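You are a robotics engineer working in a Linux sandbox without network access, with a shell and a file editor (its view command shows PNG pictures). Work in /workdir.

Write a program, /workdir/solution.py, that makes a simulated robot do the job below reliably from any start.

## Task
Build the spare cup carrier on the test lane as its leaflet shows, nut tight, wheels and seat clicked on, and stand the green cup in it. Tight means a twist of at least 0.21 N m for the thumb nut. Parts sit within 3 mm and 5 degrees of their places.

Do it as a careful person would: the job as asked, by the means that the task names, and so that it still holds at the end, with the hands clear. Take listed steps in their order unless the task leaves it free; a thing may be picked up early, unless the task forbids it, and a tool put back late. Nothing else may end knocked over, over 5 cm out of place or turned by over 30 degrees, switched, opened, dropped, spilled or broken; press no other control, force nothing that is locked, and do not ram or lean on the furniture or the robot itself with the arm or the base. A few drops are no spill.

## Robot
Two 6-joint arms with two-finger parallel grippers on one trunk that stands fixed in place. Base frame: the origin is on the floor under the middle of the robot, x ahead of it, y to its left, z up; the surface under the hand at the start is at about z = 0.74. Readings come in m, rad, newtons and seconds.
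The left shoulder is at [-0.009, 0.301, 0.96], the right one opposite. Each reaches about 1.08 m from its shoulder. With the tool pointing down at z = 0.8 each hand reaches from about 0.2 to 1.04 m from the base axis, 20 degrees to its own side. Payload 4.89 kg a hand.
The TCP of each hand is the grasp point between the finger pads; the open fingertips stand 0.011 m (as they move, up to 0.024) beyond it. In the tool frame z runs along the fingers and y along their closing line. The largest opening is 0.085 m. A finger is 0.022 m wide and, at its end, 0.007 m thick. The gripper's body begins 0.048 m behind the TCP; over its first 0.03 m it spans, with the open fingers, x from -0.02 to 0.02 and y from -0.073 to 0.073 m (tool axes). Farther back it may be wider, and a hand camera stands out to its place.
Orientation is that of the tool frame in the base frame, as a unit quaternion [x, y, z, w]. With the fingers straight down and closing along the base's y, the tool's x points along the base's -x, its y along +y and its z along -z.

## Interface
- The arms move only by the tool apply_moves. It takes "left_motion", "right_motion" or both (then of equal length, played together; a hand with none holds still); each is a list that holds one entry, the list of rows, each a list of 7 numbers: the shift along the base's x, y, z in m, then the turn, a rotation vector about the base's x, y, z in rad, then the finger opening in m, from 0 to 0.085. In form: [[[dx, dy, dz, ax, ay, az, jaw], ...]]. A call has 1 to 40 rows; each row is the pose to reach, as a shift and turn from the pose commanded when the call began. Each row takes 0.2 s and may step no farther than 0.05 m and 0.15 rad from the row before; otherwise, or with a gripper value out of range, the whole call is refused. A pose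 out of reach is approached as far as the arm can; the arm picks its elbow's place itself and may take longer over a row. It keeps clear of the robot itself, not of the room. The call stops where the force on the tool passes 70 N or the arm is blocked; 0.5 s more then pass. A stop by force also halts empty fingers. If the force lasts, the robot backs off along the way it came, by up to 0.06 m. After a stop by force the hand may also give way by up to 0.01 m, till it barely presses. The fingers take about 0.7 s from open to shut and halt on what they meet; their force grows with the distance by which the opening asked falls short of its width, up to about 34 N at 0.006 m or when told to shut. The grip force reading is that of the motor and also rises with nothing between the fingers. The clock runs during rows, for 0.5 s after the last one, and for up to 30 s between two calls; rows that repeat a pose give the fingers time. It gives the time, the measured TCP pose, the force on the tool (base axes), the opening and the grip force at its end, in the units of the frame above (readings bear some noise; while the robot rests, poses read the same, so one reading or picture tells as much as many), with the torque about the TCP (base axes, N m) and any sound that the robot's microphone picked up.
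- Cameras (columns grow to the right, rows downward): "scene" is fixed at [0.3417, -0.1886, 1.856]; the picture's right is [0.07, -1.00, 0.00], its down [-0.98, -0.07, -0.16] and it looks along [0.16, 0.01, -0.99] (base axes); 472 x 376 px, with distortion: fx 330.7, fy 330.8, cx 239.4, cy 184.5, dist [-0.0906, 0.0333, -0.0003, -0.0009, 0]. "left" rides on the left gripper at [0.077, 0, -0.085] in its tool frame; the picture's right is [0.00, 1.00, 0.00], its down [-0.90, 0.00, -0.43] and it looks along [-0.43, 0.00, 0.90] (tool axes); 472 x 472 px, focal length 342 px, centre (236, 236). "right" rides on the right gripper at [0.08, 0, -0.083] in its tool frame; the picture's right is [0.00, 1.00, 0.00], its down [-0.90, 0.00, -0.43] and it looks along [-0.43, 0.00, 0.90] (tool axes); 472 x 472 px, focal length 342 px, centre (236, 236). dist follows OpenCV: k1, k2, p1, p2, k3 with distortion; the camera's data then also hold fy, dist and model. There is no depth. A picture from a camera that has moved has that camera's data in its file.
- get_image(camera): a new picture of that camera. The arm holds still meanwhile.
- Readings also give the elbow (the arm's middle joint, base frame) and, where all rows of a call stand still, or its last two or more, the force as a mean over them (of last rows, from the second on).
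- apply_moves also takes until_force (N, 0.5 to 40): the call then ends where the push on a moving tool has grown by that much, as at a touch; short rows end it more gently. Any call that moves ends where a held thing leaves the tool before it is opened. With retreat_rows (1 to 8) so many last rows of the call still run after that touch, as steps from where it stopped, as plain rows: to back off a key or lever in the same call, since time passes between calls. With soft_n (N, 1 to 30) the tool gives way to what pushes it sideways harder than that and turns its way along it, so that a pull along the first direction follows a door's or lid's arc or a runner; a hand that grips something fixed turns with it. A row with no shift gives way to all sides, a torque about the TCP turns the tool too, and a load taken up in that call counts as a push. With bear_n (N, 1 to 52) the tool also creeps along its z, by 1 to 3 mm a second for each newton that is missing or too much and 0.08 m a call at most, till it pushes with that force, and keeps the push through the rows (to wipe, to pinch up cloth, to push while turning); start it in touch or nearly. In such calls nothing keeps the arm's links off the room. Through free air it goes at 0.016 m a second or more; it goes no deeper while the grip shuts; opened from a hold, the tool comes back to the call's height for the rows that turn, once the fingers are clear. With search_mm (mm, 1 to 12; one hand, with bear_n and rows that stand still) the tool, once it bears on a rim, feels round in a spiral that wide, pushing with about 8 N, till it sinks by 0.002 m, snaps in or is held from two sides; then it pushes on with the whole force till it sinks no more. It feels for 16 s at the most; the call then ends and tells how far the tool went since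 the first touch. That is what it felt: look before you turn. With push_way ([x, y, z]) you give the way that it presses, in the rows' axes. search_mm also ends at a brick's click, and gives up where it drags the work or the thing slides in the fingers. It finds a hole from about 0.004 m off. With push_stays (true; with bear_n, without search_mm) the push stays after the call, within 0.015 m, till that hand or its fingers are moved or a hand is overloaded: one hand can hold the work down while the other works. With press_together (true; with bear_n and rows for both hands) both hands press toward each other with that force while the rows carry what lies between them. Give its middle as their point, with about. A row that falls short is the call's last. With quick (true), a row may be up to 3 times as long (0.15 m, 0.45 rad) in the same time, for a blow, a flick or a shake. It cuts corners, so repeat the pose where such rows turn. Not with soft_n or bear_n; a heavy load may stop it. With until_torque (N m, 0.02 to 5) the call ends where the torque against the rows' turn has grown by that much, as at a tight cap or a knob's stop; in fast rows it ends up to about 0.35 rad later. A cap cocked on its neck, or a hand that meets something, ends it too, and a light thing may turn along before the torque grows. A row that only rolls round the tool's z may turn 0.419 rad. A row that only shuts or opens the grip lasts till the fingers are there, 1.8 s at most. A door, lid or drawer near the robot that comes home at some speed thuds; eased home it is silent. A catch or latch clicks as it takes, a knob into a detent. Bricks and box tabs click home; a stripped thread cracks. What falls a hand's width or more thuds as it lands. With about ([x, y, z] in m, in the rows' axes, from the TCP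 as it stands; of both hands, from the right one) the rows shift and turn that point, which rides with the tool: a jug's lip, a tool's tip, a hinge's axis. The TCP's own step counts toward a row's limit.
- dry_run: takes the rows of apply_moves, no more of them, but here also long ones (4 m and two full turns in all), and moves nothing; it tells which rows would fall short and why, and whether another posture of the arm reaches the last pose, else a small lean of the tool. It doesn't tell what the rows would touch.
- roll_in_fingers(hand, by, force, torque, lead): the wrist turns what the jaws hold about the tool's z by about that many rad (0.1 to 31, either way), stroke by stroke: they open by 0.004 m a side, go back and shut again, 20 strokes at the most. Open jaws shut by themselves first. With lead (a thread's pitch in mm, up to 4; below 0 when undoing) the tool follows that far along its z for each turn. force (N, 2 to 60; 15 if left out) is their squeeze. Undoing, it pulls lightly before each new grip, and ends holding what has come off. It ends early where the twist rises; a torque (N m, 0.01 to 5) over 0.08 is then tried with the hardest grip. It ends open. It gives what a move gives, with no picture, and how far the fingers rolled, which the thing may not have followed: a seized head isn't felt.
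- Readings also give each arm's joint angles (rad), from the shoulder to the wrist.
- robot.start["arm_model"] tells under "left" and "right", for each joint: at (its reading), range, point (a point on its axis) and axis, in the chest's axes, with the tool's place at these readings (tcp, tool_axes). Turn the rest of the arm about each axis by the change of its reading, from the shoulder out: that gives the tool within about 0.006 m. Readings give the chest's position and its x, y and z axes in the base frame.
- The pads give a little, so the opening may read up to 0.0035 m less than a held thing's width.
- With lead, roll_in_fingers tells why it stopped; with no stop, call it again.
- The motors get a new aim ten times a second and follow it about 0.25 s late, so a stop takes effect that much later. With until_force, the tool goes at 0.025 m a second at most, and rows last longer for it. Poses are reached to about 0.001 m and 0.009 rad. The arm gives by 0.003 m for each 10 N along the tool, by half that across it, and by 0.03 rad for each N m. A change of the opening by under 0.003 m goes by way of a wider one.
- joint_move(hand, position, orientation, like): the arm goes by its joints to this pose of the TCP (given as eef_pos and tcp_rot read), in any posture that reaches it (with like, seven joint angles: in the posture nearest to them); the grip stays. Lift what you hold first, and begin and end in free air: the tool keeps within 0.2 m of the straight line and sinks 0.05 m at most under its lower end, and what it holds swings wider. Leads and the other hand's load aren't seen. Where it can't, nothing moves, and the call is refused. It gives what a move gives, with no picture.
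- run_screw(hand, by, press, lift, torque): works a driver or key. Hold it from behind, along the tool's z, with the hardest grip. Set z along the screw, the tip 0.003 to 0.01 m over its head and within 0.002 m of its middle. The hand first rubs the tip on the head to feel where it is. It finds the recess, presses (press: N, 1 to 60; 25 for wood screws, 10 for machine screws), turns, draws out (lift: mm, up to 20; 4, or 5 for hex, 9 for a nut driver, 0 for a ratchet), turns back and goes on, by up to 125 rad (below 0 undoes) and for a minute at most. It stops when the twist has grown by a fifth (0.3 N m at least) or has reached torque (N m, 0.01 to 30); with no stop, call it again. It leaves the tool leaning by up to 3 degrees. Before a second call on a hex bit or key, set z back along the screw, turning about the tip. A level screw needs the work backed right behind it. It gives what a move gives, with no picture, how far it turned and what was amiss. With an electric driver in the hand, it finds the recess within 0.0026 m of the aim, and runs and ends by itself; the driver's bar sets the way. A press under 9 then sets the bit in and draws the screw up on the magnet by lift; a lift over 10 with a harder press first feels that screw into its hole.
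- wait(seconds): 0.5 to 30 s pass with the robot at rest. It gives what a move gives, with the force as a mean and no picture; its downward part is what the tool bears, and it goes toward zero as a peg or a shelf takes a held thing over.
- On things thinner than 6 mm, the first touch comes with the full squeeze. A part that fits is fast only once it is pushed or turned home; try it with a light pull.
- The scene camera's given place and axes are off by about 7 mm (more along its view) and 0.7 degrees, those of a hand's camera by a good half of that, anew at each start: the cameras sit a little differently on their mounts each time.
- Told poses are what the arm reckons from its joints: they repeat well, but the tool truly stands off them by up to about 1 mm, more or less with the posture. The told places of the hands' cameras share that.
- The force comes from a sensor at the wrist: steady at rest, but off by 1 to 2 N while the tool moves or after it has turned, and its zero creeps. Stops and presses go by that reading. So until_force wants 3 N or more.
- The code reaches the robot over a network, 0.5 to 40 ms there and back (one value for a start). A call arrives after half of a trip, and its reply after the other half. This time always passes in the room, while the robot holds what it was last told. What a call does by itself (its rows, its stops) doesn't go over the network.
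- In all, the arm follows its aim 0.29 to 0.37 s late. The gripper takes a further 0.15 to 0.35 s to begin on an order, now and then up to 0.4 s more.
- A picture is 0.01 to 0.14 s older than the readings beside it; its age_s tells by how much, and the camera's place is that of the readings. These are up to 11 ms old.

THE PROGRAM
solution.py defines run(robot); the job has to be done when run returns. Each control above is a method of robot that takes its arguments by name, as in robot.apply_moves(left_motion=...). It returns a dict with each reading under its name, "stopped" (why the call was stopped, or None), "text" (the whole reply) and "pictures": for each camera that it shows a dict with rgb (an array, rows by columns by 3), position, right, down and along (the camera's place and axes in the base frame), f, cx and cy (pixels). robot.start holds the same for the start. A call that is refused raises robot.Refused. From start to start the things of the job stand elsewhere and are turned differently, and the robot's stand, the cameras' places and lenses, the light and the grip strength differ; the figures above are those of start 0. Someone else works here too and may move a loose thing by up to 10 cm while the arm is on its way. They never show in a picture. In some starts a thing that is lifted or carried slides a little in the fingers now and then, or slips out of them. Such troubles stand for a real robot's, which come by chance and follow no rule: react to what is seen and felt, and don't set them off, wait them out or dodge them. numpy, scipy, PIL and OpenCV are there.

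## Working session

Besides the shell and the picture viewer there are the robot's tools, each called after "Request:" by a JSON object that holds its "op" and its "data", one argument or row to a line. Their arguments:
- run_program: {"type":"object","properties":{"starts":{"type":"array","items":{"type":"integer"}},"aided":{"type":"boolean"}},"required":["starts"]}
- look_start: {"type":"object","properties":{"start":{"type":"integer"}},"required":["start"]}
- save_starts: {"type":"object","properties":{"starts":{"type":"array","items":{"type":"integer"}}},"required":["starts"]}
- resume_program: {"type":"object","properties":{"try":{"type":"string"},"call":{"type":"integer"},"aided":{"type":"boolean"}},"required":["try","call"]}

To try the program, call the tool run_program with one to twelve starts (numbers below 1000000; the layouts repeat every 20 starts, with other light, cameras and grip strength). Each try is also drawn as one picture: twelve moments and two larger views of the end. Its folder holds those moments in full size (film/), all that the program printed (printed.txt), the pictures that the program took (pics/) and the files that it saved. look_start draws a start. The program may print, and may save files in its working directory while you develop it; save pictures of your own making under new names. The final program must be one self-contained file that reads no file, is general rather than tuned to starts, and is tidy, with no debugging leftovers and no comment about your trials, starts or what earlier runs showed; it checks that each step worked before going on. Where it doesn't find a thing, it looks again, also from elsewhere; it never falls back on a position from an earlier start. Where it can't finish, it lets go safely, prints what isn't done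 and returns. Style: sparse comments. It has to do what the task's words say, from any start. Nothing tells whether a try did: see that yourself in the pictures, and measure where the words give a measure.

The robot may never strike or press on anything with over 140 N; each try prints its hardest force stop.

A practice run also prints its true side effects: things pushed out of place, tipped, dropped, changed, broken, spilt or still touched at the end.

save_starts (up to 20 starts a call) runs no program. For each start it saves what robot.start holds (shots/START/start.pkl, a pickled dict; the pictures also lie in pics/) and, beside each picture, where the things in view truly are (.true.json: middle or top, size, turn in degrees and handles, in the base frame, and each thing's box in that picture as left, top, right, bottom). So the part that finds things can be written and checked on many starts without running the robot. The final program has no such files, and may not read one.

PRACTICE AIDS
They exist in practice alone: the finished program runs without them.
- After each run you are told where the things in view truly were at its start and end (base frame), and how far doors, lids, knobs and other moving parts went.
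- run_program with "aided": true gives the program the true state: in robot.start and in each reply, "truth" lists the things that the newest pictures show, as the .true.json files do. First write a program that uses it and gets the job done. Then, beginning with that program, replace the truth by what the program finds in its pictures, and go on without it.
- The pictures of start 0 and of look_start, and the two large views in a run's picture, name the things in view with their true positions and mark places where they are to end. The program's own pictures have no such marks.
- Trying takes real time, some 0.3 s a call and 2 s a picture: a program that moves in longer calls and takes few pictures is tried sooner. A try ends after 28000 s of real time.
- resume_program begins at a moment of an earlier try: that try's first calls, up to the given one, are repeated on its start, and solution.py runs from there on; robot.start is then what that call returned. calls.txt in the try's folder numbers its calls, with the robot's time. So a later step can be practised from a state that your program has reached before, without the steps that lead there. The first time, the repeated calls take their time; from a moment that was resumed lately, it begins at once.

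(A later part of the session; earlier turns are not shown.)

```bash
cd /workdir && cat src/a_geom.py src/b_parts.py src/c_vision.py
```

```text
"""Builds the spare cup carrier on the test lane and stands the green cup in it."""
import contextlib
import copy
import functools
import heapq
import itertools

import cv2
import numpy as np
from scipy import ndimage
from scipy.optimize import least_squares
from scipy.spatial.transform import Rotation

MM = 0.001
TABLE = 0.74
UP = np.array([0.0, 0.0, 1.0])


def turn(vector):
    return cv2.Rodrigues(np.asarray(vector, float))[0]


def turn_of(matrix):
    return Rotation.from_matrix(matrix).as_rotvec()


def spin(yaw):
    return turn(yaw * UP)


def wrap(angle, period=2 * np.pi):
    return (angle + period / 2) % period - period / 2


def norm(vector):
    return np.linalg.norm(vector, axis=-1)


class Pose:
    def __init__(self, p, R=None):
        self.p = np.array(p, float)
        self.R = np.eye(3) if R is None else R

    def __mul__(self, other):
        return Pose(self(other.p), self.R @ other.R)

    def __call__(self, points):
        return np.asarray(points) @ self.R.T + self.p

    def inv(self):
        return Pose(-self.p @ self.R, self.R.T)

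    def moved(self, shift, rotvec=(0, 0, 0)):
        return Pose(self.p + shift, turn(rotvec) @ self.R)

    def spun(self, yaw):
        return Pose(self.p, self.R @ spin(yaw))

    def at_height(self, z):
        return Pose([*self.p[:2], z], self.R)

    @property
    def yaw(self):
        return np.arctan2(self.R[1, 0], self.R[0, 0])

    @property
    def tilt(self):
        return float(np.arccos(np.clip(self.R[2, 2], -1, 1)))


def circle(centre, radius, z):
    count = int(np.clip(radius / MM * 2.9, 18, 110))
    a = (np.arange(count) + 0.5) * 2 * np.pi / count
    c, s, o = np.cos(a), np.sin(a), np.zeros(count)
    return np.c_[centre[0] + radius * c, centre[1] + radius * s, z + o], np.c_[-s, c, o]


def segment(a, b):
    a, b = np.array(a, float), np.array(b, float)
    count = int(np.clip(norm(b - a) / MM * 0.37, 2, 45))
    k = (np.arange(count)[:, None] + 0.5) / count
    return a + k * (b - a), np.tile((b - a) / norm(b - a), (count, 1))


class Tube:
    """An upright cylinder with a bore, in mm; foot and throat are its radii at the bottom if it tapers."""

    def __init__(self, r, z0, z1, at=(0, 0), bore=0, foot=None, throat=None, holes=()):
        self.r, self.z0, self.z1, self.bore = r * MM, z0 * MM, z1 * MM, bore * MM
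        self.foot, self.throat = (foot or r) * MM, (throat or bore) * MM
        self.at = np.array(at) * MM
        self.holes = np.reshape(holes, (-1, 3)) * MM

    def gap(self, P):
        """Roughly the distance of points from the solid, below zero inside it."""
        z = P[..., 2]
        down = np.clip((self.z1 - z) / (self.z1 - self.z0), 0, 1)
        d = np.hypot(P[..., 0] - self.at[0], P[..., 1] - self.at[1])
        side = d - self.r - (self.foot - self.r) * down
        if self.bore:
            side = np.maximum(side, self.bore + (self.throat - self.bore) * down - d)
        return pierced(self, P, side)

    def outlines(self):
        rims = [circle(self.at, self.r, self.z1), circle(self.at, self.foot, self.z0)]
        if self.bore:
            rims += [circle(self.at, self.bore, self.z1), circle(self.at, self.throat, self.z0)]
        return rims + [circle(h[:2], h[2], self.z1) for h in self.holes]

    def flanks(self, eye):
        away = eye[:2] - self.at
        slope = (self.r - self.foot) / (self.z1 - self.z0)
        level = self.foot + slope * (eye[2] - self.z0)
        if norm(away) <= 1.3 * abs(level) or self.z1 - self.z0 < 7 * MM:
            return []
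        lines = []
        for side in (-1, 1):
            a = np.arctan2(away[1], away[0]) + side * np.arccos(level / norm(away))
            out = np.array([np.cos(a), np.sin(a)])
            lines.append(segment([*(self.at + self.foot * out), self.z0], [*(self.at + self.r * out), self.z1]))
        return lines


class Slab:
    """An upright box given by its half sides, in mm."""

    def __init__(self, hx, hy, z0, z1, at=(0, 0), corner=0, holes=()):
        self.half, self.z0, self.z1 = np.array([hx, hy]) * MM, z0 * MM, z1 * MM
        self.at, self.corner = np.array(at) * MM, corner * MM
        self.holes = np.reshape(holes, (-1, 3)) * MM

    def gap(self, P):
        x = np.abs(P[..., 0] - self.at[0]) - self.half[0] + self.corner
        y = np.abs(P[..., 1] - self.at[1]) - self.half[1] + self.corner
        side = np.hypot(np.maximum(x, 0), np.maximum(y, 0)) + np.minimum(np.maximum(x, y), 0)
        return pierced(self, P, side - self.corner)

    def outlines(self):
        (x, y), (hx, hy), c = self.at, self.half, self.corner
        lines = [circle(h[:2], h[2], self.z1) for h in self.holes]
        for z in (self.z1, self.z0) if self.z1 - self.z0 > 2 * MM else (self.z1,):
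            for s in (-1, 1):
                lines.append(segment([x - hx + c, y + s * hy, z], [x + hx - c, y + s * hy, z]))
                lines.append(segment([x + s * hx, y - hy + c, z], [x + s * hx, y + hy - c, z]))
        return lines

    def flanks(self, eye):
        return []


def pierced(solid, P, side):
    for x, y, r in solid.holes:
        side = np.maximum(side, r - np.hypot(P[..., 0] - x, P[..., 1] - y))
    return np.maximum(side, np.maximum(solid.z0 - P[..., 2], P[..., 2] - solid.z1))


class Shape:
    def __init__(self, *solids, ray_steps=28):
        self.solids, self.ray_steps = solids, ray_steps
        self.rims = [line for s in solids for line in s.outlines()]
        self.points = np.vstack([P for P, _ in self.rims])
        self.low, self.high = self.points[:, 2].min(), self.points[:, 2].max()
        self.tops = [(P, along) for s in solids for P, along in s.outlines()
                     if P[0, 2] == s.z1 and (self.gap(P + 1.5 * MM * UP) > 0.5 * MM).mean() > 0.5]
        self.reach = norm(self.points[:, :2]).max()
        self.middle, self.size = (self.low + self.high) / 2 * UP, max(self.reach, (self.high - self.low) / 2)
        self.end_for_end = Pose(2 * self.middle, turn([np.pi, 0, 0]))
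        self.round = all(isinstance(s, Tube) and not s.at.any() and not len(s.holes) for s in solids)

    def gap(self, P):
        return np.min([s.gap(P) for s in self.solids], axis=0)

    def skin(self):
        """Points all over the surface, about 1 mm apart."""
        axes = [np.arange(low, high + MM, MM) for low, high in zip(self.points.min(axis=0), self.points.max(axis=0))]
        grid = np.stack(np.meshgrid(*axes), axis=-1)
        return grid[np.abs(self.gap(grid) + 0.3 * MM) < 0.6 * MM]

    def outside(self):
        """Points on its edges and a few on its faces."""
        return np.vstack([self.points, self.skin[::97]])

    def resting(self, tilt):
        """The pose in which it lies on a level surface when tipped this far, with its middle over the origin."""
        R = turn([tilt, 0, 0])
        return Pose([0, -R[1] @ self.middle, -(self.points @ R[2]).min()], R)

    def hides(self, P, eye):
        """Which points this shape hides from the eye, all in its own frame."""
        ray = eye - P
        ray /= norm(ray)[:, None]
        ball = np.hypot(self.reach, (self.high - self.low) / 2)
        along = np.sum((self.middle - P) * ray, axis=1)
        chord = np.sqrt(np.maximum(ball ** 2 - norm(self.middle - P) ** 2 + along ** 2, 0))
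        first, last = np.maximum(along - chord, 0), along + chord
        rise = np.where(np.abs(ray[:, 2]) < 1e-6, 1e-6, ray[:, 2])
        ends = np.sort(np.c_[self.low - P[:, 2], self.high - P[:, 2]] / rise[:, None], axis=1)
        first, last = np.maximum(first, ends[:, 0]), np.minimum(last, ends[:, 1])
        hidden = last > first
        if hidden.any():
            t = first[hidden, None] + (last - first)[hidden, None] * np.linspace(0.02, 0.98, self.ray_steps)
            hidden[hidden] = (self.gap(P[hidden, None] + t[..., None] * ray[hidden, None]) < -0.2 * MM).any(axis=1)
        return hidden

    def edges(self, eye):
        lines = self.rims + [line for s in self.solids for line in s.flanks(eye)]
        return np.vstack([p for p, _ in lines]), np.vstack([t for _, t in lines])


SIDES = (-1, 1)
CORNERS = [(60 * a, 50 * b) for a in SIDES for b in SIDES]
SHAPES = {
    'lane': Shape(Slab(112.5, 67, 0, 13.6),
                  *[Slab(112.5, 5, 14, 23.7, (0, 40 * s)) for s in SIDES],
                  *[Slab(112.5, 2, 14, 35, (0, 65 * s)) for s in SIDES],
                  Slab(112.3, 16, 13, 14.4),
                  *[Tube(2.8, 14.4, 20, (14 * s, 0)) for s in SIDES],
                  *[Slab(9.2, 11.3, 0, 3.5, (121.7 * s, 0)) for s in SIDES]),
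    'clamp': Shape(Slab(45, 13, 0, 9.8, corner=4, holes=[(14 * s, 0, 3.7) for s in SIDES]),
                   *[Tube(5, 9.8, 41.8, (33 * s, 0)) for s in SIDES]),
    'sled': Shape(Slab(69.5, 59.5, 0, 6.4, corner=9, holes=[(33 * s, 0, 5.7) for s in SIDES]),
                  Tube(44.1, 6.4, 8, bore=42.6), Tube(8, 6.6, 27.3), Tube(3.4, 27.3, 41),
                  *[Tube(2.9, 6.6, 19, at) for at in CORNERS]),
    'wheel': Shape(Tube(10.8, 0.7, 13.8, bore=3.7)),
    'seal': Shape(Tube(56.9, 0.3, 4.9, bore=45)),
    'drum': Shape(Tube(60.8, 0.8, 37.8, bore=56.8),
                  Tube(56.8, 0, 4.3, bore=8.5, holes=[(33 * s, 0, 5.8) for s in SIDES]),
                  Tube(12.7, 4.5, 17.8, bore=8.5),
                  *[Tube(10.4, 4.3, 9.8, (0, 38 * s), bore=8) for s in SIDES]),
    'nut': Shape(Tube(13.5, 0.4, 14, bore=4.6)),
    'weight': Shape(Tube(12.2, 0.2, 21.8, bore=6.1)),
    'slug': Shape(Tube(6.9, 0.6, 25.9)),
    'seat': Shape(Tube(56, 0, 6), Tube(60.8, 6, 7.7), Tube(46, 10.7, 28, bore=35.5, foot=47.5, throat=33.9)),
    'cup': Shape(Tube(45.5, 104.7, 105.8, bore=42.9), Tube(43.8, 0, 104.7, bore=42.6, foot=30.4, throat=29.1),
                 ray_steps=110),
    'four wheels': Shape(*[Tube(10.8, 7.6, 20.7, at, bore=3.7) for at in CORNERS]),
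    'rest': Shape(*[Slab(5, 52.5, 0, 9.7, (25 * s, 0)) for s in SIDES], Slab(20, 5, 0, 6)),
    'leaflet': Shape(Slab(155, 210, -1, 0, (155, 0))),
}


def fingertip(jaw):
    """How far the fingertips stand beyond the TCP."""
    return np.sqrt((57.15 * MM) ** 2 - (jaw / 2 - 5.5 * MM) ** 2) - 32.85 * MM


def finger_sections(jaw, side):
    """Cross-sections of one finger and its links from the tip back, as corners in the tool frame."""
    tip, face = fingertip(jaw) / MM, jaw / 2 / MM
    inward = face - 6
    cuts = [(tip, 11, face, face + 7.5), (tip - 12, 11, face, face + 11), (tip - 37, 11, face, face + 14),
            (tip - 39, 14, face, face + 15), (tip - 45, 14, face, face + 28),
            (tip - 53, 14, face - 0.15 * inward, face + 33), (tip - 60, 19.5, face - 0.3 * inward, min(face + 40, 73)),
            (-78, 20, 6, 73)]
    return np.array([[(x, side * a, z), (x, side * b, z), (-x, side * b, z), (-x, side * a, z)]
                     for z, x, a, b in cuts]) * MM


def camera_pose(picture):
    axes = np.array([picture['right'], picture['down'], picture['along']]).T
    return Pose(picture['position'], Rotation.from_matrix(axes).as_matrix())


class View:
    """One picture of a hand's camera, with its edges."""

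    def __init__(self, picture, arm):
        self.reported, self.arm, self.jaw = camera_pose(picture), arm, arm.width
        self.f, self.centre = picture['f'], np.array([picture['cx'], picture['cy']]) - 0.5
        rgb = np.asarray(picture['rgb'], np.float32)[..., :3]
        self.log = cv2.GaussianBlur(np.log(rgb + 12), (0, 0), 0.6)
        smooth = cv2.GaussianBlur(self.log, (0, 0), 0.6)
        slope = cv2.Sobel(smooth, -1, 1, 0, scale=1 / 8) + 1j * cv2.Sobel(smooth, -1, 0, 1, scale=1 / 8)
        doubled = np.mean(slope ** 2, axis=2)
        size = np.sqrt(np.abs(doubled))
        grain = cv2.medianBlur(np.clip(size * 2000, 0, 255).astype(np.uint8), 31) / np.float32(2000)
        grain = np.hypot(np.minimum(grain, 0.03), 0.004)
        crest = np.maximum(size - 0.8 * cv2.GaussianBlur(size, (0, 0), 2.5), 0) ** 2
        self.lines = np.complex64(doubled / (size ** 2 + 1e-12) * crest / (crest + (1.5 * grain) ** 2))
        self.grain = np.float16(grain)
        self.light = np.float16(np.clip(cv2.GaussianBlur(rgb.mean(axis=2), (0, 0), 4) / 50, 0.1, 1))
        self.free = self.beside_fingers()

    @property
    def told(self):
        return Pose(self.reported.p + self.arm.offset, self.reported.R)

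    @property
    def pose(self):
        return self.told * self.arm.mount_error

    @property
    def tool(self):
        return self.told * self.arm.mount.inv()

    def pixels(self, P):
        q = self.pose.inv()(P)
        return q[..., :2] / np.maximum(q[..., 2:], 0.01) * self.f + self.centre

    def beside_fingers(self):
        free = np.zeros(self.light.shape, np.uint8)
        free[2:-25, 2:-2] = 1
        for side in SIDES:
            cuts = self.pixels(self.tool(finger_sections(self.jaw, side))).round().astype(np.int32)
            for pair in zip(cuts, cuts[1:]):
                cv2.fillConvexPoly(free, cv2.convexHull(np.vstack(pair)), 0)
        return cv2.erode(free, np.ones((7, 7) if self.arm.calibrated else (25, 9), np.uint8))

    def at(self, image, uv):
        col = np.clip(np.rint(uv[..., 0]).astype(int), 0, image.shape[1] - 1)
        row = np.clip(np.rint(uv[..., 1]).astype(int), 0, image.shape[0] - 1)
        return image[row, col]

    def sees(self, P, others=()):
        seen = self.at(self.free, self.pixels(P)) > 0
        for shape, pose in others:
            if seen.any():
                seen[seen] = ~shape.hides(pose.inv()(P[seen]), pose.inv()(self.pose.p))
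        return seen

    def edges(self, shape, pose, others=()):
        """The visible edge points of a shape, with their pixels and their normals in the picture."""
        P, along = shape.edges(pose.inv()(self.pose.p))
        P, along = pose(P), along @ pose.R.T
        seen = self.sees(P, [(shape, pose), *others])
        P, uv = P[seen], self.pixels(P[seen])
        way = self.pixels(P + 1e-4 * along[seen]) - uv
        return P, uv, way[:, ::-1] * [-1, 1] / norm(way)[:, None]

    def seek(self, uv, normal, span):
        """How far along each normal the picture's edge lies, and how clear it is."""
        steps = np.arange(-span - 1, span + 1.01, 0.5)
        along = normal[:, ::-1] * [-1, 1]
        profile = 0
        for aside in (-1.5, 0, 1.5):
            grid = uv[:, None] + steps[:, None] * normal[:, None] + aside * along[:, None]
            profile = profile + cv2.remap(self.log, grid.astype(np.float32), None, cv2.INTER_CUBIC) / 3
        slope, steps = norm(profile[:, 2:] - profile[:, :-2]), steps[2:-2]
        before, here, after = slope[:, :-2], slope[:, 1:-1], slope[:, 2:]
        merit = ((here >= after) & (here > before)) * np.minimum(here, 0.5) * np.exp(-1.4 * (steps / span) ** 2)
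        best = np.arange(len(uv)), merit.argmax(axis=1)
        a, b, c = before[best], here[best], after[best]
        shift = steps[best[1]] + np.clip(0.25 * (a - c) / np.minimum(a - 2 * b + c, -1e-6), -0.5, 0.5)
        return shift, (merit[best] > 0) * b ** 2 / (b ** 2 + 0.08 ** 2 + (5 * self.at(self.grain, uv)) ** 2)

    def discount(self, bodies, backdrop):
        """Dims the edges that known things account for, and all those within the backdrop's corners."""
        known = np.zeros_like(self.lines)
        stamp = np.array(list(itertools.product(np.arange(-3, 3.1, 0.7), np.arange(-5, 5.1, 0.7)))) @ [1, 1j]
        for body in bodies:
            _, uv, normal = self.edges(*body, [other for other in bodies if other is not body])
            normal = (normal @ [1, 1j])[:, None]
            spots = (uv @ [1, 1j])[:, None] + normal * stamp
            rows, cols = (np.clip(np.rint(k).astype(int), 0, size - 1)
                          for k, size in zip((spots.imag, spots.real), known.shape))
            known[rows, cols] = normal ** 2
        dim = np.uint8((self.lines * known.conj()).real > 0.7 * np.abs(self.lines))
        ahead = backdrop[self.pose.inv()(backdrop)[:, 2] > 0.03]
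        if len(ahead) > 2:
            cv2.fillConvexPoly(dim, cv2.convexHull(np.int32(self.pixels(ahead))), 1)
        self.lines[dim > 0] *= 0.3

    def plan_lines(self):
        """Edge directions as they would run on a level plane, and how much each pixel counts."""
        rows, cols = np.indices(self.light.shape, np.float32)
        angle = np.angle(self.lines) / 2
        c, s = np.cos(angle), np.sin(angle)
        lean = -(c * (cols - self.centre[0]) + s * (rows - self.centre[1])) / self.f
        normal = np.dstack([c, s, lean]) @ self.pose.R[:2].T
        lines = np.abs(self.lines) * np.exp(2j * np.arctan2(normal[..., 1], normal[..., 0]))
        weight = self.free * np.float32(self.light)
        return np.dstack([lines.real * weight, lines.imag * weight, weight]).astype(np.float32)


def support(shape, pose, views, others=(), shifts=np.zeros((1, 3)), way=None):
    """For each shift of the shape, how well the pictures show its edges (1 at best), or those that run one way."""
    total, count = np.zeros(len(shifts)), np.full(len(shifts), 3.0)
    for view in views:
        P, unshifted, normal = view.edges(shape, pose, others)
        uv = view.pixels(P + shifts[:, None])
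        weight = view.at(view.free, uv) * np.float32(view.at(view.light, uv))
        if way is not None:
            run = view.pixels(P + 1e-4 * way) - unshifted
            weight = weight * (1 - (np.sum(run * normal, axis=1) / norm(run)) ** 2) ** 4
        chamfer = (0.35 * MM * view.f / norm(P - view.pose.p))[:, None] * normal
        agreement = [(view.at(view.lines, uv + k * chamfer) * (normal @ [1, -1j]) ** 2).real for k in (-1, 0, 1)]
        total += np.sum(weight * np.max(agreement, axis=0), axis=1)
        count += weight.sum(axis=1)
    return total / count


def fit(shape, pose, views, loose, others=(), spans=(3, 2.5, 2, 1.5, 1.5), axes=np.eye(3), prior=None):
    """Moves a shape onto the pictures' edges; loose tells how far it may shift and turn about the axes."""
    frame = np.kron(np.eye(2), axes)
    stiffness = frame @ np.diag(1 / np.square(loose)) @ frame.T
    prior = prior or pose
    for span in spans:
        H, g = stiffness.copy(), stiffness @ np.r_[prior.p - pose.p, turn_of(prior.R @ pose.R.T)]
        for view in views:
            P, uv, normal = view.edges(shape, pose, others)
            if len(P) < 4:
                continue
            shift, weight = view.seek(uv, normal, span)
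            weight *= 0.4 / (1 + (shift / (0.4 * span)) ** 2)
            q = view.pose.inv()(P)
            pull = np.c_[normal, -np.sum(normal * q[:, :2], axis=1) / q[:, 2]] * view.f / q[:, 2:] @ view.pose.R.T
            J = np.c_[pull, np.cross(P - pose.p, pull)]
            H += J.T @ (J * weight[:, None])
            g += J.T @ (weight * shift)
        step = np.linalg.solve(H, g)
        pose = pose.moved(step[:3], step[3:])
    return pose, H


class Plan:
    """The edges of several pictures laid over each other on level planes."""

    def __init__(self, views, low, high, cell):
        self.views = [(view, view.plan_lines()) for view in views]
        self.low, self.cell = np.array(low, float), cell
        self.size = np.ceil((np.array(high) - low) / cell).astype(int)
        self.levels = {}

    def level(self, z):
        if z not in self.levels:
            total = np.zeros((*self.size, 3), np.float32)
            for view, lines in self.views:
                if view.pose.p[2] < z + 0.04:
                    continue
                camera = np.array([[view.f, 0, view.centre[0]], [0, view.f, view.centre[1]], [0, 0, 1]])
                plane = np.c_[[0, self.cell, 0], [self.cell, 0, 0], np.r_[self.low, z] - view.pose.p]
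                warp = camera @ view.pose.R.T @ plane
                blurred = cv2.GaussianBlur(lines, (0, 0), 0.4 * self.cell * view.f / abs(plane[2, 2]))
                ahead = np.add.outer(warp[2, 1] * np.arange(self.size[0]), warp[2, 0] * np.arange(self.size[1]))
                total += (ahead + warp[2, 2] > 0)[..., None] * cv2.warpPerspective(
                    blurred, warp, tuple(self.size[::-1]), flags=cv2.INTER_LINEAR | cv2.WARP_INVERSE_MAP)
            self.levels[z] = total / np.maximum(total[..., 2:], 0.5)
        return self.levels[z]

    def match(self, rims, base, yaw):
        """How well level rims, turned by yaw, fit the edges at each place."""
        reach = int(max(norm(P[:, :2]).max() for P, _ in rims) / self.cell) + 2
        stamps = {}
        for P, along in rims:
            stamp = stamps.setdefault(round(base + P[0, 2], 3), np.zeros((2 * reach + 1,) * 2 + (3,), np.float32))
            cells = np.rint(P @ spin(yaw).T / self.cell).astype(int) + reach
            doubled = -((along[:, 0] + 1j * along[:, 1]) * np.exp(1j * yaw)) ** 2
            np.add.at(stamp, (cells[:, 0], cells[:, 1]), np.c_[doubled.real, doubled.imag, np.ones(len(P))])
        real, imag, seen = (sum(cv2.filter2D(self.level(z)[..., k], -1, stamp[..., k], borderType=cv2.BORDER_CONSTANT)
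                                for z, stamp in stamps.items()) for k in range(3))
        return (real + imag) / np.maximum(seen, 0.6 * sum(len(P) for P, _ in rims))

    def search(self, rims, base, yaws, count, apart):
        """The best few places for level rims."""
        best, turned = np.full(self.size, -1.0), np.zeros(self.size)
        for yaw in yaws:
            score = self.match(rims, base, yaw)
            turned[score > best] = yaw
            best = np.maximum(best, score)
        peaks = np.argwhere((best == ndimage.maximum_filter(best, int(apart / self.cell) | 1)) & (best > 0.1))
        peaks = sorted(map(tuple, peaks), key=lambda cell: -best[cell])[:count]
        return [(best[cell], Pose([*(self.low + self.cell * np.array(cell)), base], spin(turned[cell])))
                for cell in peaks]
```

```bash
cd /workdir && cat src/d_arm.py src/e_room.py
```

```text
class Trouble(Exception):
    """Something went otherwise than planned."""


class Misplaced(Trouble):
    """A part is not where it was taken to be."""

    def __init__(self, thing, why='is not where it was seen'):
        super().__init__(f'the {thing.kind} {why}')
        self.thing = thing


class UpsideDown(Trouble):
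    """A part that looks the same both ways up does not take hold."""


class Failure(Exception):
    """The job cannot go on."""


OPEN = 0.085
DOWN = np.diag([-1.0, 1.0, -1.0])
BALL = np.array([way for way in itertools.product((-1, 0, 1), repeat=3) if np.abs(way).sum() in (1, 3)], float)
BALL /= norm(BALL)[:, None]
TRUNK = np.array(list(itertools.product([0.11], np.linspace(-0.42, 0.42, 13), (0.8, 0.88, 0.96))))


def attitude(yaw, lean=0.0, roll=0.0):
    """The tool pointing down, leant about its closing line (camera up) and rolled across it."""
    return spin(yaw) @ turn([roll, 0, 0]) @ turn([0, lean, 0]) @ DOWN


def swing_and_yaw(R):
    axis = np.cross(-UP, R[:, 2])
    swing = axis / max(norm(axis), 1e-9) * np.arctan2(norm(axis), -R[2, 2])
    return swing, Pose((0, 0, 0), turn(-swing) @ R @ DOWN).yaw


def straight(start, end, step=0.04):
    shift, rotvec = end.p - start.p, turn_of(end.R @ start.R.T)
    count = int(max(1, np.ceil(norm(shift) / step), np.ceil(norm(rotvec) / 0.1)))
    return [start.moved(shift * k / count, rotvec * k / count) for k in range(1, count + 1)]


def sweep(start, end, laps, timing, bows=(0, 0), step=0.035):
    """A way, straight or bowed aside, on which the tool turns early, evenly or late, with some extra laps of yaw."""
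    (swing0, yaw0), (swing1, yaw1) = swing_and_yaw(start.R), swing_and_yaw(end.R)
    yaw = wrap(yaw1 - yaw0) + 2 * np.pi * laps
    aside = np.cross(UP, end.p - start.p)
    guides = np.linspace(start.p, end.p, 4) + np.outer([0, *bows, 0], aside / max(norm(aside), 1e-9))
    share = 1.0 if timing == 0 else 0.5
    count = max(1, 3 * norm(np.diff(guides, axis=0)).max() / step, (abs(yaw) + norm(swing1 - swing0)) / 0.13 / share)
    poses = []
    for k in np.linspace(0, 1, int(np.ceil(count)) + 1)[1:]:
        done = np.clip((k - 0.5 * (timing > 0)) / share, 0, 1)
        R = turn(swing0 + done * (swing1 - swing0)) @ attitude(yaw0 + done * yaw)
        poses.append(Pose([(1 - k) ** 3, 3 * k * (1 - k) ** 2, 3 * k ** 2 * (1 - k), k ** 3] @ guides, R))
    return poses


@functools.lru_cache(None)
def hand_points(jaw_mm):
    """Points on the fingers, and on the rest of the gripper, in the tool frame."""
    points = []
    for side in SIDES:
        cuts = finger_sections(jaw_mm * MM, side)
        for low, high in zip(cuts, cuts[1:]):
            for k in np.arange(0, 1, 4 * MM / (low[0, 2] - high[0, 2])):
                a, b, c, d = low + k * (high - low)
                for s, t in itertools.product(np.linspace(0, 1, 3), np.linspace(0, 1, 7)):
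                    if s != 0.5 or t in (0, 1) or not points or (k == 0 and low is cuts[0]):
                        points.append((a + s * (b - a)) * (1 - t) + (d + s * (c - d)) * t)
    palm = [(x, y, -48) for x in (-20, 0, 20) for y in np.linspace(-40, 40, 7)]
    body = [(r * np.cos(a), r * np.sin(a), z) for r, z in ((30, -66), (40, -78), (43, -90), (43, -110), (43, -135))
            for a in np.linspace(0, 2 * np.pi, 14, endpoint=False)]
    camera = [np.add(at, radius * BALL) for at, radius in (((50, 0, -105), 18), ((84, 0, -97), 26))]
    return np.array(points), np.vstack([palm, body, *camera]) * MM


def hand_outline(jaw, load=None):
    """A few points on the fingers and on what they hold, in the tool frame."""
    fingers, rest = hand_points(round(jaw / MM))
    return np.vstack([fingers[::9], rest[:21], *([] if load is None else [load[::3]])])


class Arm:
    def __init__(self, robot, side):
        self.robot, self.side = robot, side
        self.inward = 1 if side == 'right' else -1
        self.base = np.add(robot.start['chest position'], robot.start['arm_model'][side]['point'][0])
        self.offset, self.snaps, self.knocks, self.advance = np.zeros(3), 0, 0, 0
        self.load, self.in_hand, self.holds, self.held_width = None, None, False, 0
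        self.note(robot.start)
        self.jaw = OPEN
        self.calibrated, self.mount_error = False, Pose((0, 0, 0))
        self.mount = self.pose.inv() * camera_pose(robot.start['pictures'][side])
        self.home = Pose(self.base + [0.29, 0.08 * self.inward - 0.04, 0.1], attitude(0))
        self.keep_off = TRUNK

    def note(self, reply):
        side = self.side
        turned = Rotation.from_quat(reply[side + '_tcp_rot']).as_matrix()
        self.pose = self.aim = Pose(reply[side + '_eef_pos'] + self.offset, turned)
        self.width, self.stopped, self.text = reply[side + '_grip_width'], reply['stopped'] or '', reply['text']
        self.holds &= self.width > self.held_width - 2.5 * MM and 'left the tool' not in self.stopped
        self.snaps += any(line.startswith('heard') and 'snap' in line for line in self.text.splitlines())

    def take(self, thing, in_hand):
        self.load, self.in_hand, self.holds, self.held_width = thing, in_hand, True, self.width

    def unload(self):
        """Takes note that the load is no longer in the hand."""
        self.load.pose = self.pose * self.in_hand
        self.load, self.holds = None, False

    def check_grip(self):
        if not self.holds:
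            raise Trouble(f'the {self.load.kind} has slipped out of the fingers')

    @property
    def load_points(self):
        return self.load and self.in_hand(self.load.shape.outside)

    def load_above(self, goal):
        return self.pose(self.in_hand.p)[2] - goal.p[2]

    @property
    def outline(self):
        return hand_outline(max(self.jaw, self.width), self.load_points)

    def rebase(self, offset):
        self.offset, self.base = offset, self.base + offset
        self.pose = self.aim = self.aim.moved(offset)

    def look(self):
        return View(self.robot.get_image(camera=self.side)['pictures'][self.side], self)

    def play(self, poses, **options):
        """Runs poses as the rows of one call and tells whether it came to their end."""
        rows = [[*map(float, pose.p - self.aim.p), *map(float, turn_of(pose.R @ self.aim.R.T)), float(self.jaw)]
                for pose in poses]
        self.note(self.robot.apply_moves(**{self.side + '_motion': [rows]}, **options))
        if 'out of reach' in self.text:
            self.stopped = self.stopped or 'out of reach'
        if not self.stopped and 'bear_n' not in options:
            lag = self.pose.p - poses[-1].p, turn_of(self.pose.R @ poses[-1].R.T)
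            share = 0.4 if norm(lag[0]) < 1.5 * MM and norm(lag[1]) < 0.02 else 0
            self.aim = poses[-1].moved(share * lag[0], share * lag[1])
        return not self.stopped

    def follow(self, poses, **options):
        while poses:
            angles = [norm(turn_of(pose.R @ self.aim.R.T)) for pose in poses[:40]]
            count = next((k for k, angle in enumerate(angles) if angle > 1.9), len(angles))
            if not self.play(poses[:count], **options):
                return False
            poses = poses[count:]
        return True

    def move(self, poses):
        goal, through = poses[-1], self.follow(poses)
        if through and norm(self.pose.p - goal.p) > 1.2 * MM:
            through = self.play([self.aim] * 3)
        if through and norm(self.pose.p - goal.p) > 1.2 * MM:
            self.aim = self.pose
            self.feel(goal, 5)
        if not through or norm(self.pose.p - goal.p) > 5 * MM:
            self.aim = self.pose
            self.knocks += 'passed its limit' in self.stopped
            kind = Failure if self.knocks > 1 else Trouble
            raise kind(f'the {self.side} arm did not get through ({self.stopped})')

    def feel(self, goal, force, step=2 * MM):
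        """Moves to the goal until something is touched, and tells whether that happened."""
        return not self.follow(straight(self.aim, goal, step), until_force=force)

    def press(self, force, **options):
        """Pushes straight down and ends barely touching."""
        if self.play([self.aim] * 8, bear_n=force, push_way=[0, 0, -1], **options):
            self.feel(self.aim.moved(-6 * MM * UP), 3, step=MM)

    def screw(self, angle, pitch, **options):
        reply = self.robot.roll_in_fingers(hand=self.side, by=angle, lead=np.sign(angle) * pitch, **options)
        self.note(reply)
        self.jaw = self.width
        self.advance += reply['fingers rolled'] / (2 * np.pi) * pitch * MM

    def withdraw(self, pose):
        self.move(straight(self.aim, pose, 0.012))

    def grip(self, jaw):
        self.jaw = jaw
        self.play([self.aim])

    def joints(self, pose):
        """The elbow and wrist points and the last joint's angle for a tool pose, or None out of reach."""
        third = pose.p - 0.242 * pose.R[:, 2]
        x, y = (third - self.base)[:2]
        if np.hypot(x, y) < 0.25:
            return None
        heading = np.arctan2(y, x) - self.inward * np.arcsin(0.134 / np.hypot(x, y))
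        ahead, across = spin(heading).T[:2]
        axis = np.cross(pose.R[:, 2], across)
        if norm(axis) < 0.35:
            return None
        axis /= norm(axis)
        second = third - 0.1 * axis
        first = second - self.inward * 0.127 * across
        out, up = (first - self.base) @ ahead, first[2] - self.base[2]
        stretch = np.hypot(out, up)
        twist = np.arctan2(np.cross(axis, pose.R[:, 0]) @ pose.R[:, 2], -axis @ pose.R[:, 0])
        if not 0.18 < stretch < 0.811 or abs(twist) > 2.98:
            return None
        rise = np.arctan2(up, out) + np.arccos((0.425 ** 2 + stretch ** 2 - 0.392 ** 2) / (0.85 * stretch))
        elbow = self.base + 0.425 * (np.cos(rise) * ahead + np.sin(rise) * UP)
        spine = [elbow + k * (first - elbow) for k in np.linspace(0, 1, 7)]
        spine += [(first + second) / 2, second, second - 0.015 * axis, third, third - 0.015 * pose.R[:, 2],
                  third + 0.06 * pose.R[:, 2]]
        folded = (norm(spine[:7] - pose([0, 0, -0.1])) < 0.132).any()
        if folded or (norm(self.keep_off[:, None] - [*spine, pose([0, 0, -0.06]), pose(self.mount.p)]) < 0.14).any():
            return None
        return np.array(spine), twist, stretch


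TOPPLED = 0.7
CLEARANCE = 9 * MM
SLIDE = 8 * MM  # room under a load, which may slide down between the fingers
WALL = 4.0


class Thing:
    def __init__(self, kind, pose, askew=False, has_fallen=False):
        self.kind, self.shape, self.pose = kind, SHAPES[kind], pose
        self.askew, self.has_fallen, self.fixed = askew, has_fallen, False

    @property
    def toppled(self):
        return self.pose.tilt > TOPPLED

    @property
    def body(self):
        return self.shape, self.pose

    @property
    def points(self):
        return self.pose(self.shape.points)

    @property
    def middle(self):
        return self.pose(self.shape.middle)

    def gaps(self, other):
        return other.shape.gap(other.pose.inv()(self.points))

    def overlaps(self, other):
        a, b = (cv2.convexHull(np.float32(thing.points[:, :2] / MM)) for thing in (self, other))
        return cv2.intersectConvexConvex(a, b)[0] > 0.3 * min(cv2.contourArea(a), cv2.contourArea(b))


class Relief:
    """Height maps of all that stands in the room, widened by several margins."""
    LOW, SIZE = np.array([-0.1, -0.95]), (1500, 1800)

    def __init__(self, things, walls, leaflet, headroom):
        height = np.full(self.SIZE, TABLE, np.float32)
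        for thing in things:
            if thing.pose.tilt < 0.02:
                self.draw(height, thing, hollow=True)
            else:
                skin = thing.pose(thing.shape.skin)
                np.maximum.at(height, self.indices(skin), skin[:, 2])
        for point, outward in walls:
            along = np.cross(UP, outward)
            self.fill(height, [point + a * along + b * outward for a in (-3, 3) for b in (-8 * MM, 3)], WALL)
        if leaflet is not None:
            half = leaflet.shape.solids[0].half
            for up in np.arange(0, 2 * half[0], 5 * MM):
                strip = leaflet.pose([(up + a, s * (half[1] + 6 * MM), 0) for a in (-5 * MM, 0.1) for s in SIDES])
                self.fill(height, strip, leaflet.pose([up + 10 * MM, 0, 0])[2])
        self.bare = height
        self.close = cv2.dilate(height, cv2.getStructuringElement(cv2.MORPH_CROSS, (3, 3)))
        height = np.maximum(height, np.float32(TABLE + headroom))  # for parts whose places are not known
        self.easy = cv2.dilate(height, cv2.getStructuringElement(cv2.MORPH_ELLIPSE, (9, 9)))
        for thing in things:
            self.draw(height, thing, hollow=False)
        self.wide = cv2.dilate(height, np.ones((19, 19), np.uint8))
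        walled = height > WALL / 2
        self.roomy = np.maximum(cv2.dilate(np.where(walled, 0, height), np.ones((29, 29), np.uint8)), self.easy)
        self.aloft = self.roomy.copy()
        self.roomy[self.roomy > TABLE + MM] += SLIDE
        for thing in things:
            if not thing.fixed:  # someone may have moved it since it was seen
                self.fill(self.aloft, circle(thing.pose.p, thing.shape.reach + 0.11, 0)[0], thing.points[:, 2].max())

    def cells(self, P):
        return (np.asarray(P)[..., :2] - self.LOW) / MM

    def indices(self, P):
        cells = np.clip(np.rint(self.cells(P)).astype(int), 0, np.subtract(self.SIZE, 1))
        return cells[..., 0], cells[..., 1]

    def fill(self, height, outline, z, hole=None):
        cells = self.cells(outline)
        low = np.clip(np.floor(cells.min(axis=0)).astype(int), 0, self.SIZE)
        high = np.clip(np.ceil(cells.max(axis=0)).astype(int) + 1, 0, self.SIZE)
        if (high <= low).any():
            return
        mask = np.zeros(high - low, np.uint8)
        for points, value in ((outline, 1), (hole, 0)):
            if points is not None:
                corners = np.rint((self.cells(points) - low)[:, ::-1] * 8).astype(np.int32)
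                cv2.fillConvexPoly(mask, cv2.convexHull(corners), value, shift=3)
        patch = height[low[0]:high[0], low[1]:high[1]]
        patch[mask > 0] = np.maximum(patch[mask > 0], z)

    def draw(self, height, thing, hollow):
        for solid in thing.shape.solids:
            outline = thing.pose(np.vstack([P for P, _ in solid.outlines()]))
            bore = getattr(solid, 'bore', 0) * hollow
            hole = thing.pose(circle(solid.at, bore - 0.5 * MM, solid.z1)[0]) if bore > 0.02 else None
            self.fill(height, outline, outline[:, 2].max(), hole)

    def above(self, height, P):
        return np.min(P[..., 2] - height[self.indices(P)])

    def admits(self, arm, pose, jaw, snug=False):
        """What it costs to have the hand at this pose, or None where it cannot be; snug allows a small margin."""
        joints = arm.joints(pose)
        if joints is None or self.above(self.wide, joints[0][:, None] + 0.052 * BALL) < 5 * MM:
            return None
        fingers, rest = map(pose, hand_points(round(jaw / MM)))
        if self.above(self.close, fingers) < 0.3 * MM:
            return None
        cramped, hemmed = self.above(self.easy, fingers) < 0.3 * MM, self.above(self.wide, rest) < 3 * MM
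        if hemmed and (not snug or self.above(self.easy, rest) < MM):
            return None
        return 0.6 * cramped + 2.5 * hemmed + 20 * max(joints[2] - 0.79, 0) + max(abs(joints[1]) - 2.5, 0)

    def lets_pass(self, arm, poses, hand=None):
        """Whether the arm is free at these poses and, if the hand's outline is given, that is above everything."""
        rest, last = hand_points(round(OPEN / MM))[1], None
        for pose in poses:
            joints = arm.joints(pose)
            if joints is None or (last is not None and abs(joints[1] - last) > 1):
                return False
            last = joints[1]
            if self.above(self.easy, np.vstack([*(joints[0][:, None] + 0.05 * BALL), pose(rest)])) < 0:
                return False
            if hand is not None and (self.above(self.aloft, pose(hand)) < 12 * MM
                                     or self.above(self.aloft, pose(rest)) < 5 * MM):
                return False
        return True

    def tops_out(self, arm, pose, hand):
        """Whether the hand can go straight up from a pose till it is above everything."""
        raised = (pose.moved(z * UP) for z in np.arange(0, 0.3, 0.015))
        free = itertools.takewhile(lambda above: self.lets_pass(arm, [above]), raised)
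        return any(self.lets_pass(arm, [above], hand) for above in free)

    def way_out(self, arm, start, hand):
        """Poses that lead inward, back and toward upright from where the hand cannot go straight up."""
        if self.tops_out(arm, start, hand):
            return []
        swing, back = swing_and_yaw(start.R)[0], (arm.base - start.p) / norm(arm.base - start.p)
        ways, least = (np.array([-0.4, arm.inward, 1]), back + 0.3 * UP), min(self.above(self.bare, start(hand)), 0)
        for far, way, righting in itertools.product((0.012, 0.025, 0.05, 0.1), ways, (0, 0.5, 1)):
            poses = straight(start, start.moved(far * way, -righting * swing), 0.012)
            if self.tops_out(arm, poses[-1], hand) and all(self.above(self.bare, p(hand)) >= least for p in poses):
                return poses
        return []

    def way(self, arm, start, goal, hand):
        """Poses that lead up, over everything and down to the goal, or None."""
        lowest = min(start.p[2], goal.p[2])
        for level in np.arange(lowest, max(start.p[2], goal.p[2], 1.0) + 0.02, 0.015):
            a, b = (pose.at_height(max(level, pose.p[2])) for pose in (start, goal))
            if not (self.lets_pass(arm, [a], hand) and self.lets_pass(arm, [b], hand)):
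                continue
            up = straight(start, a, 0.025) if a.p[2] > start.p[2] else []
            down = straight(b, goal, 0.025) if b.p[2] > goal.p[2] else []
            if not (self.lets_pass(arm, [*up, a]) and self.lets_pass(arm, [b, *down])):
                break
            for timing, laps in itertools.product((0, -1, 1), (0, -1, 1)):
                over = sweep(a, b, laps, timing)
                if len(over) < 110 and self.lets_pass(arm, [a, *over], hand):
                    return up + over + down
        return None

    def low_way(self, arm, start, goal):
        """Poses that carry a load round things and no higher than it must be, so that it cannot fall far."""
        points = np.vstack([arm.outline, hand_points(round(OPEN / MM))[1]])
        floor = TABLE + start.p[2] - start(points)[:, 2].min()
        for timing, laps in itertools.product((0, -1, 1), (0, -1, 1)):
            if laps and abs(wrap(swing_and_yaw(goal.R)[1] - swing_and_yaw(start.R)[1]) + 2 * np.pi * laps) > 6:
                continue
            options = []
            for bows in itertools.product((0, -0.07, 0.07, -0.15, 0.15, -0.26, 0.26), repeat=2):
                poses = [start, *sweep(start, goal, laps, timing, bows, step=0.016)]
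                need = np.array([pose.p[2] + CLEARANCE - self.above(self.roomy, pose(points)) for pose in poses])
                need[[0, -1]] = np.maximum(need[[0, -1]], [start.p[2], goal.p[2]])
                rows = np.arange(len(poses))
                heights = np.max(need - 0.02 * np.abs(rows[:, None] - rows), axis=1)
                if heights.max() < 1.05:
                    options.append((np.sum(heights - floor + 3 * MM), list(map(Pose.at_height, poses, heights))))
            for _, over in sorted(options, key=lambda option: option[0])[:12]:
                poses = straight(start, over[0], 0.02) + over[1:] + straight(over[-1], goal, 0.02)
                if self.lets_pass(arm, poses):
                    return poses
        return None
```

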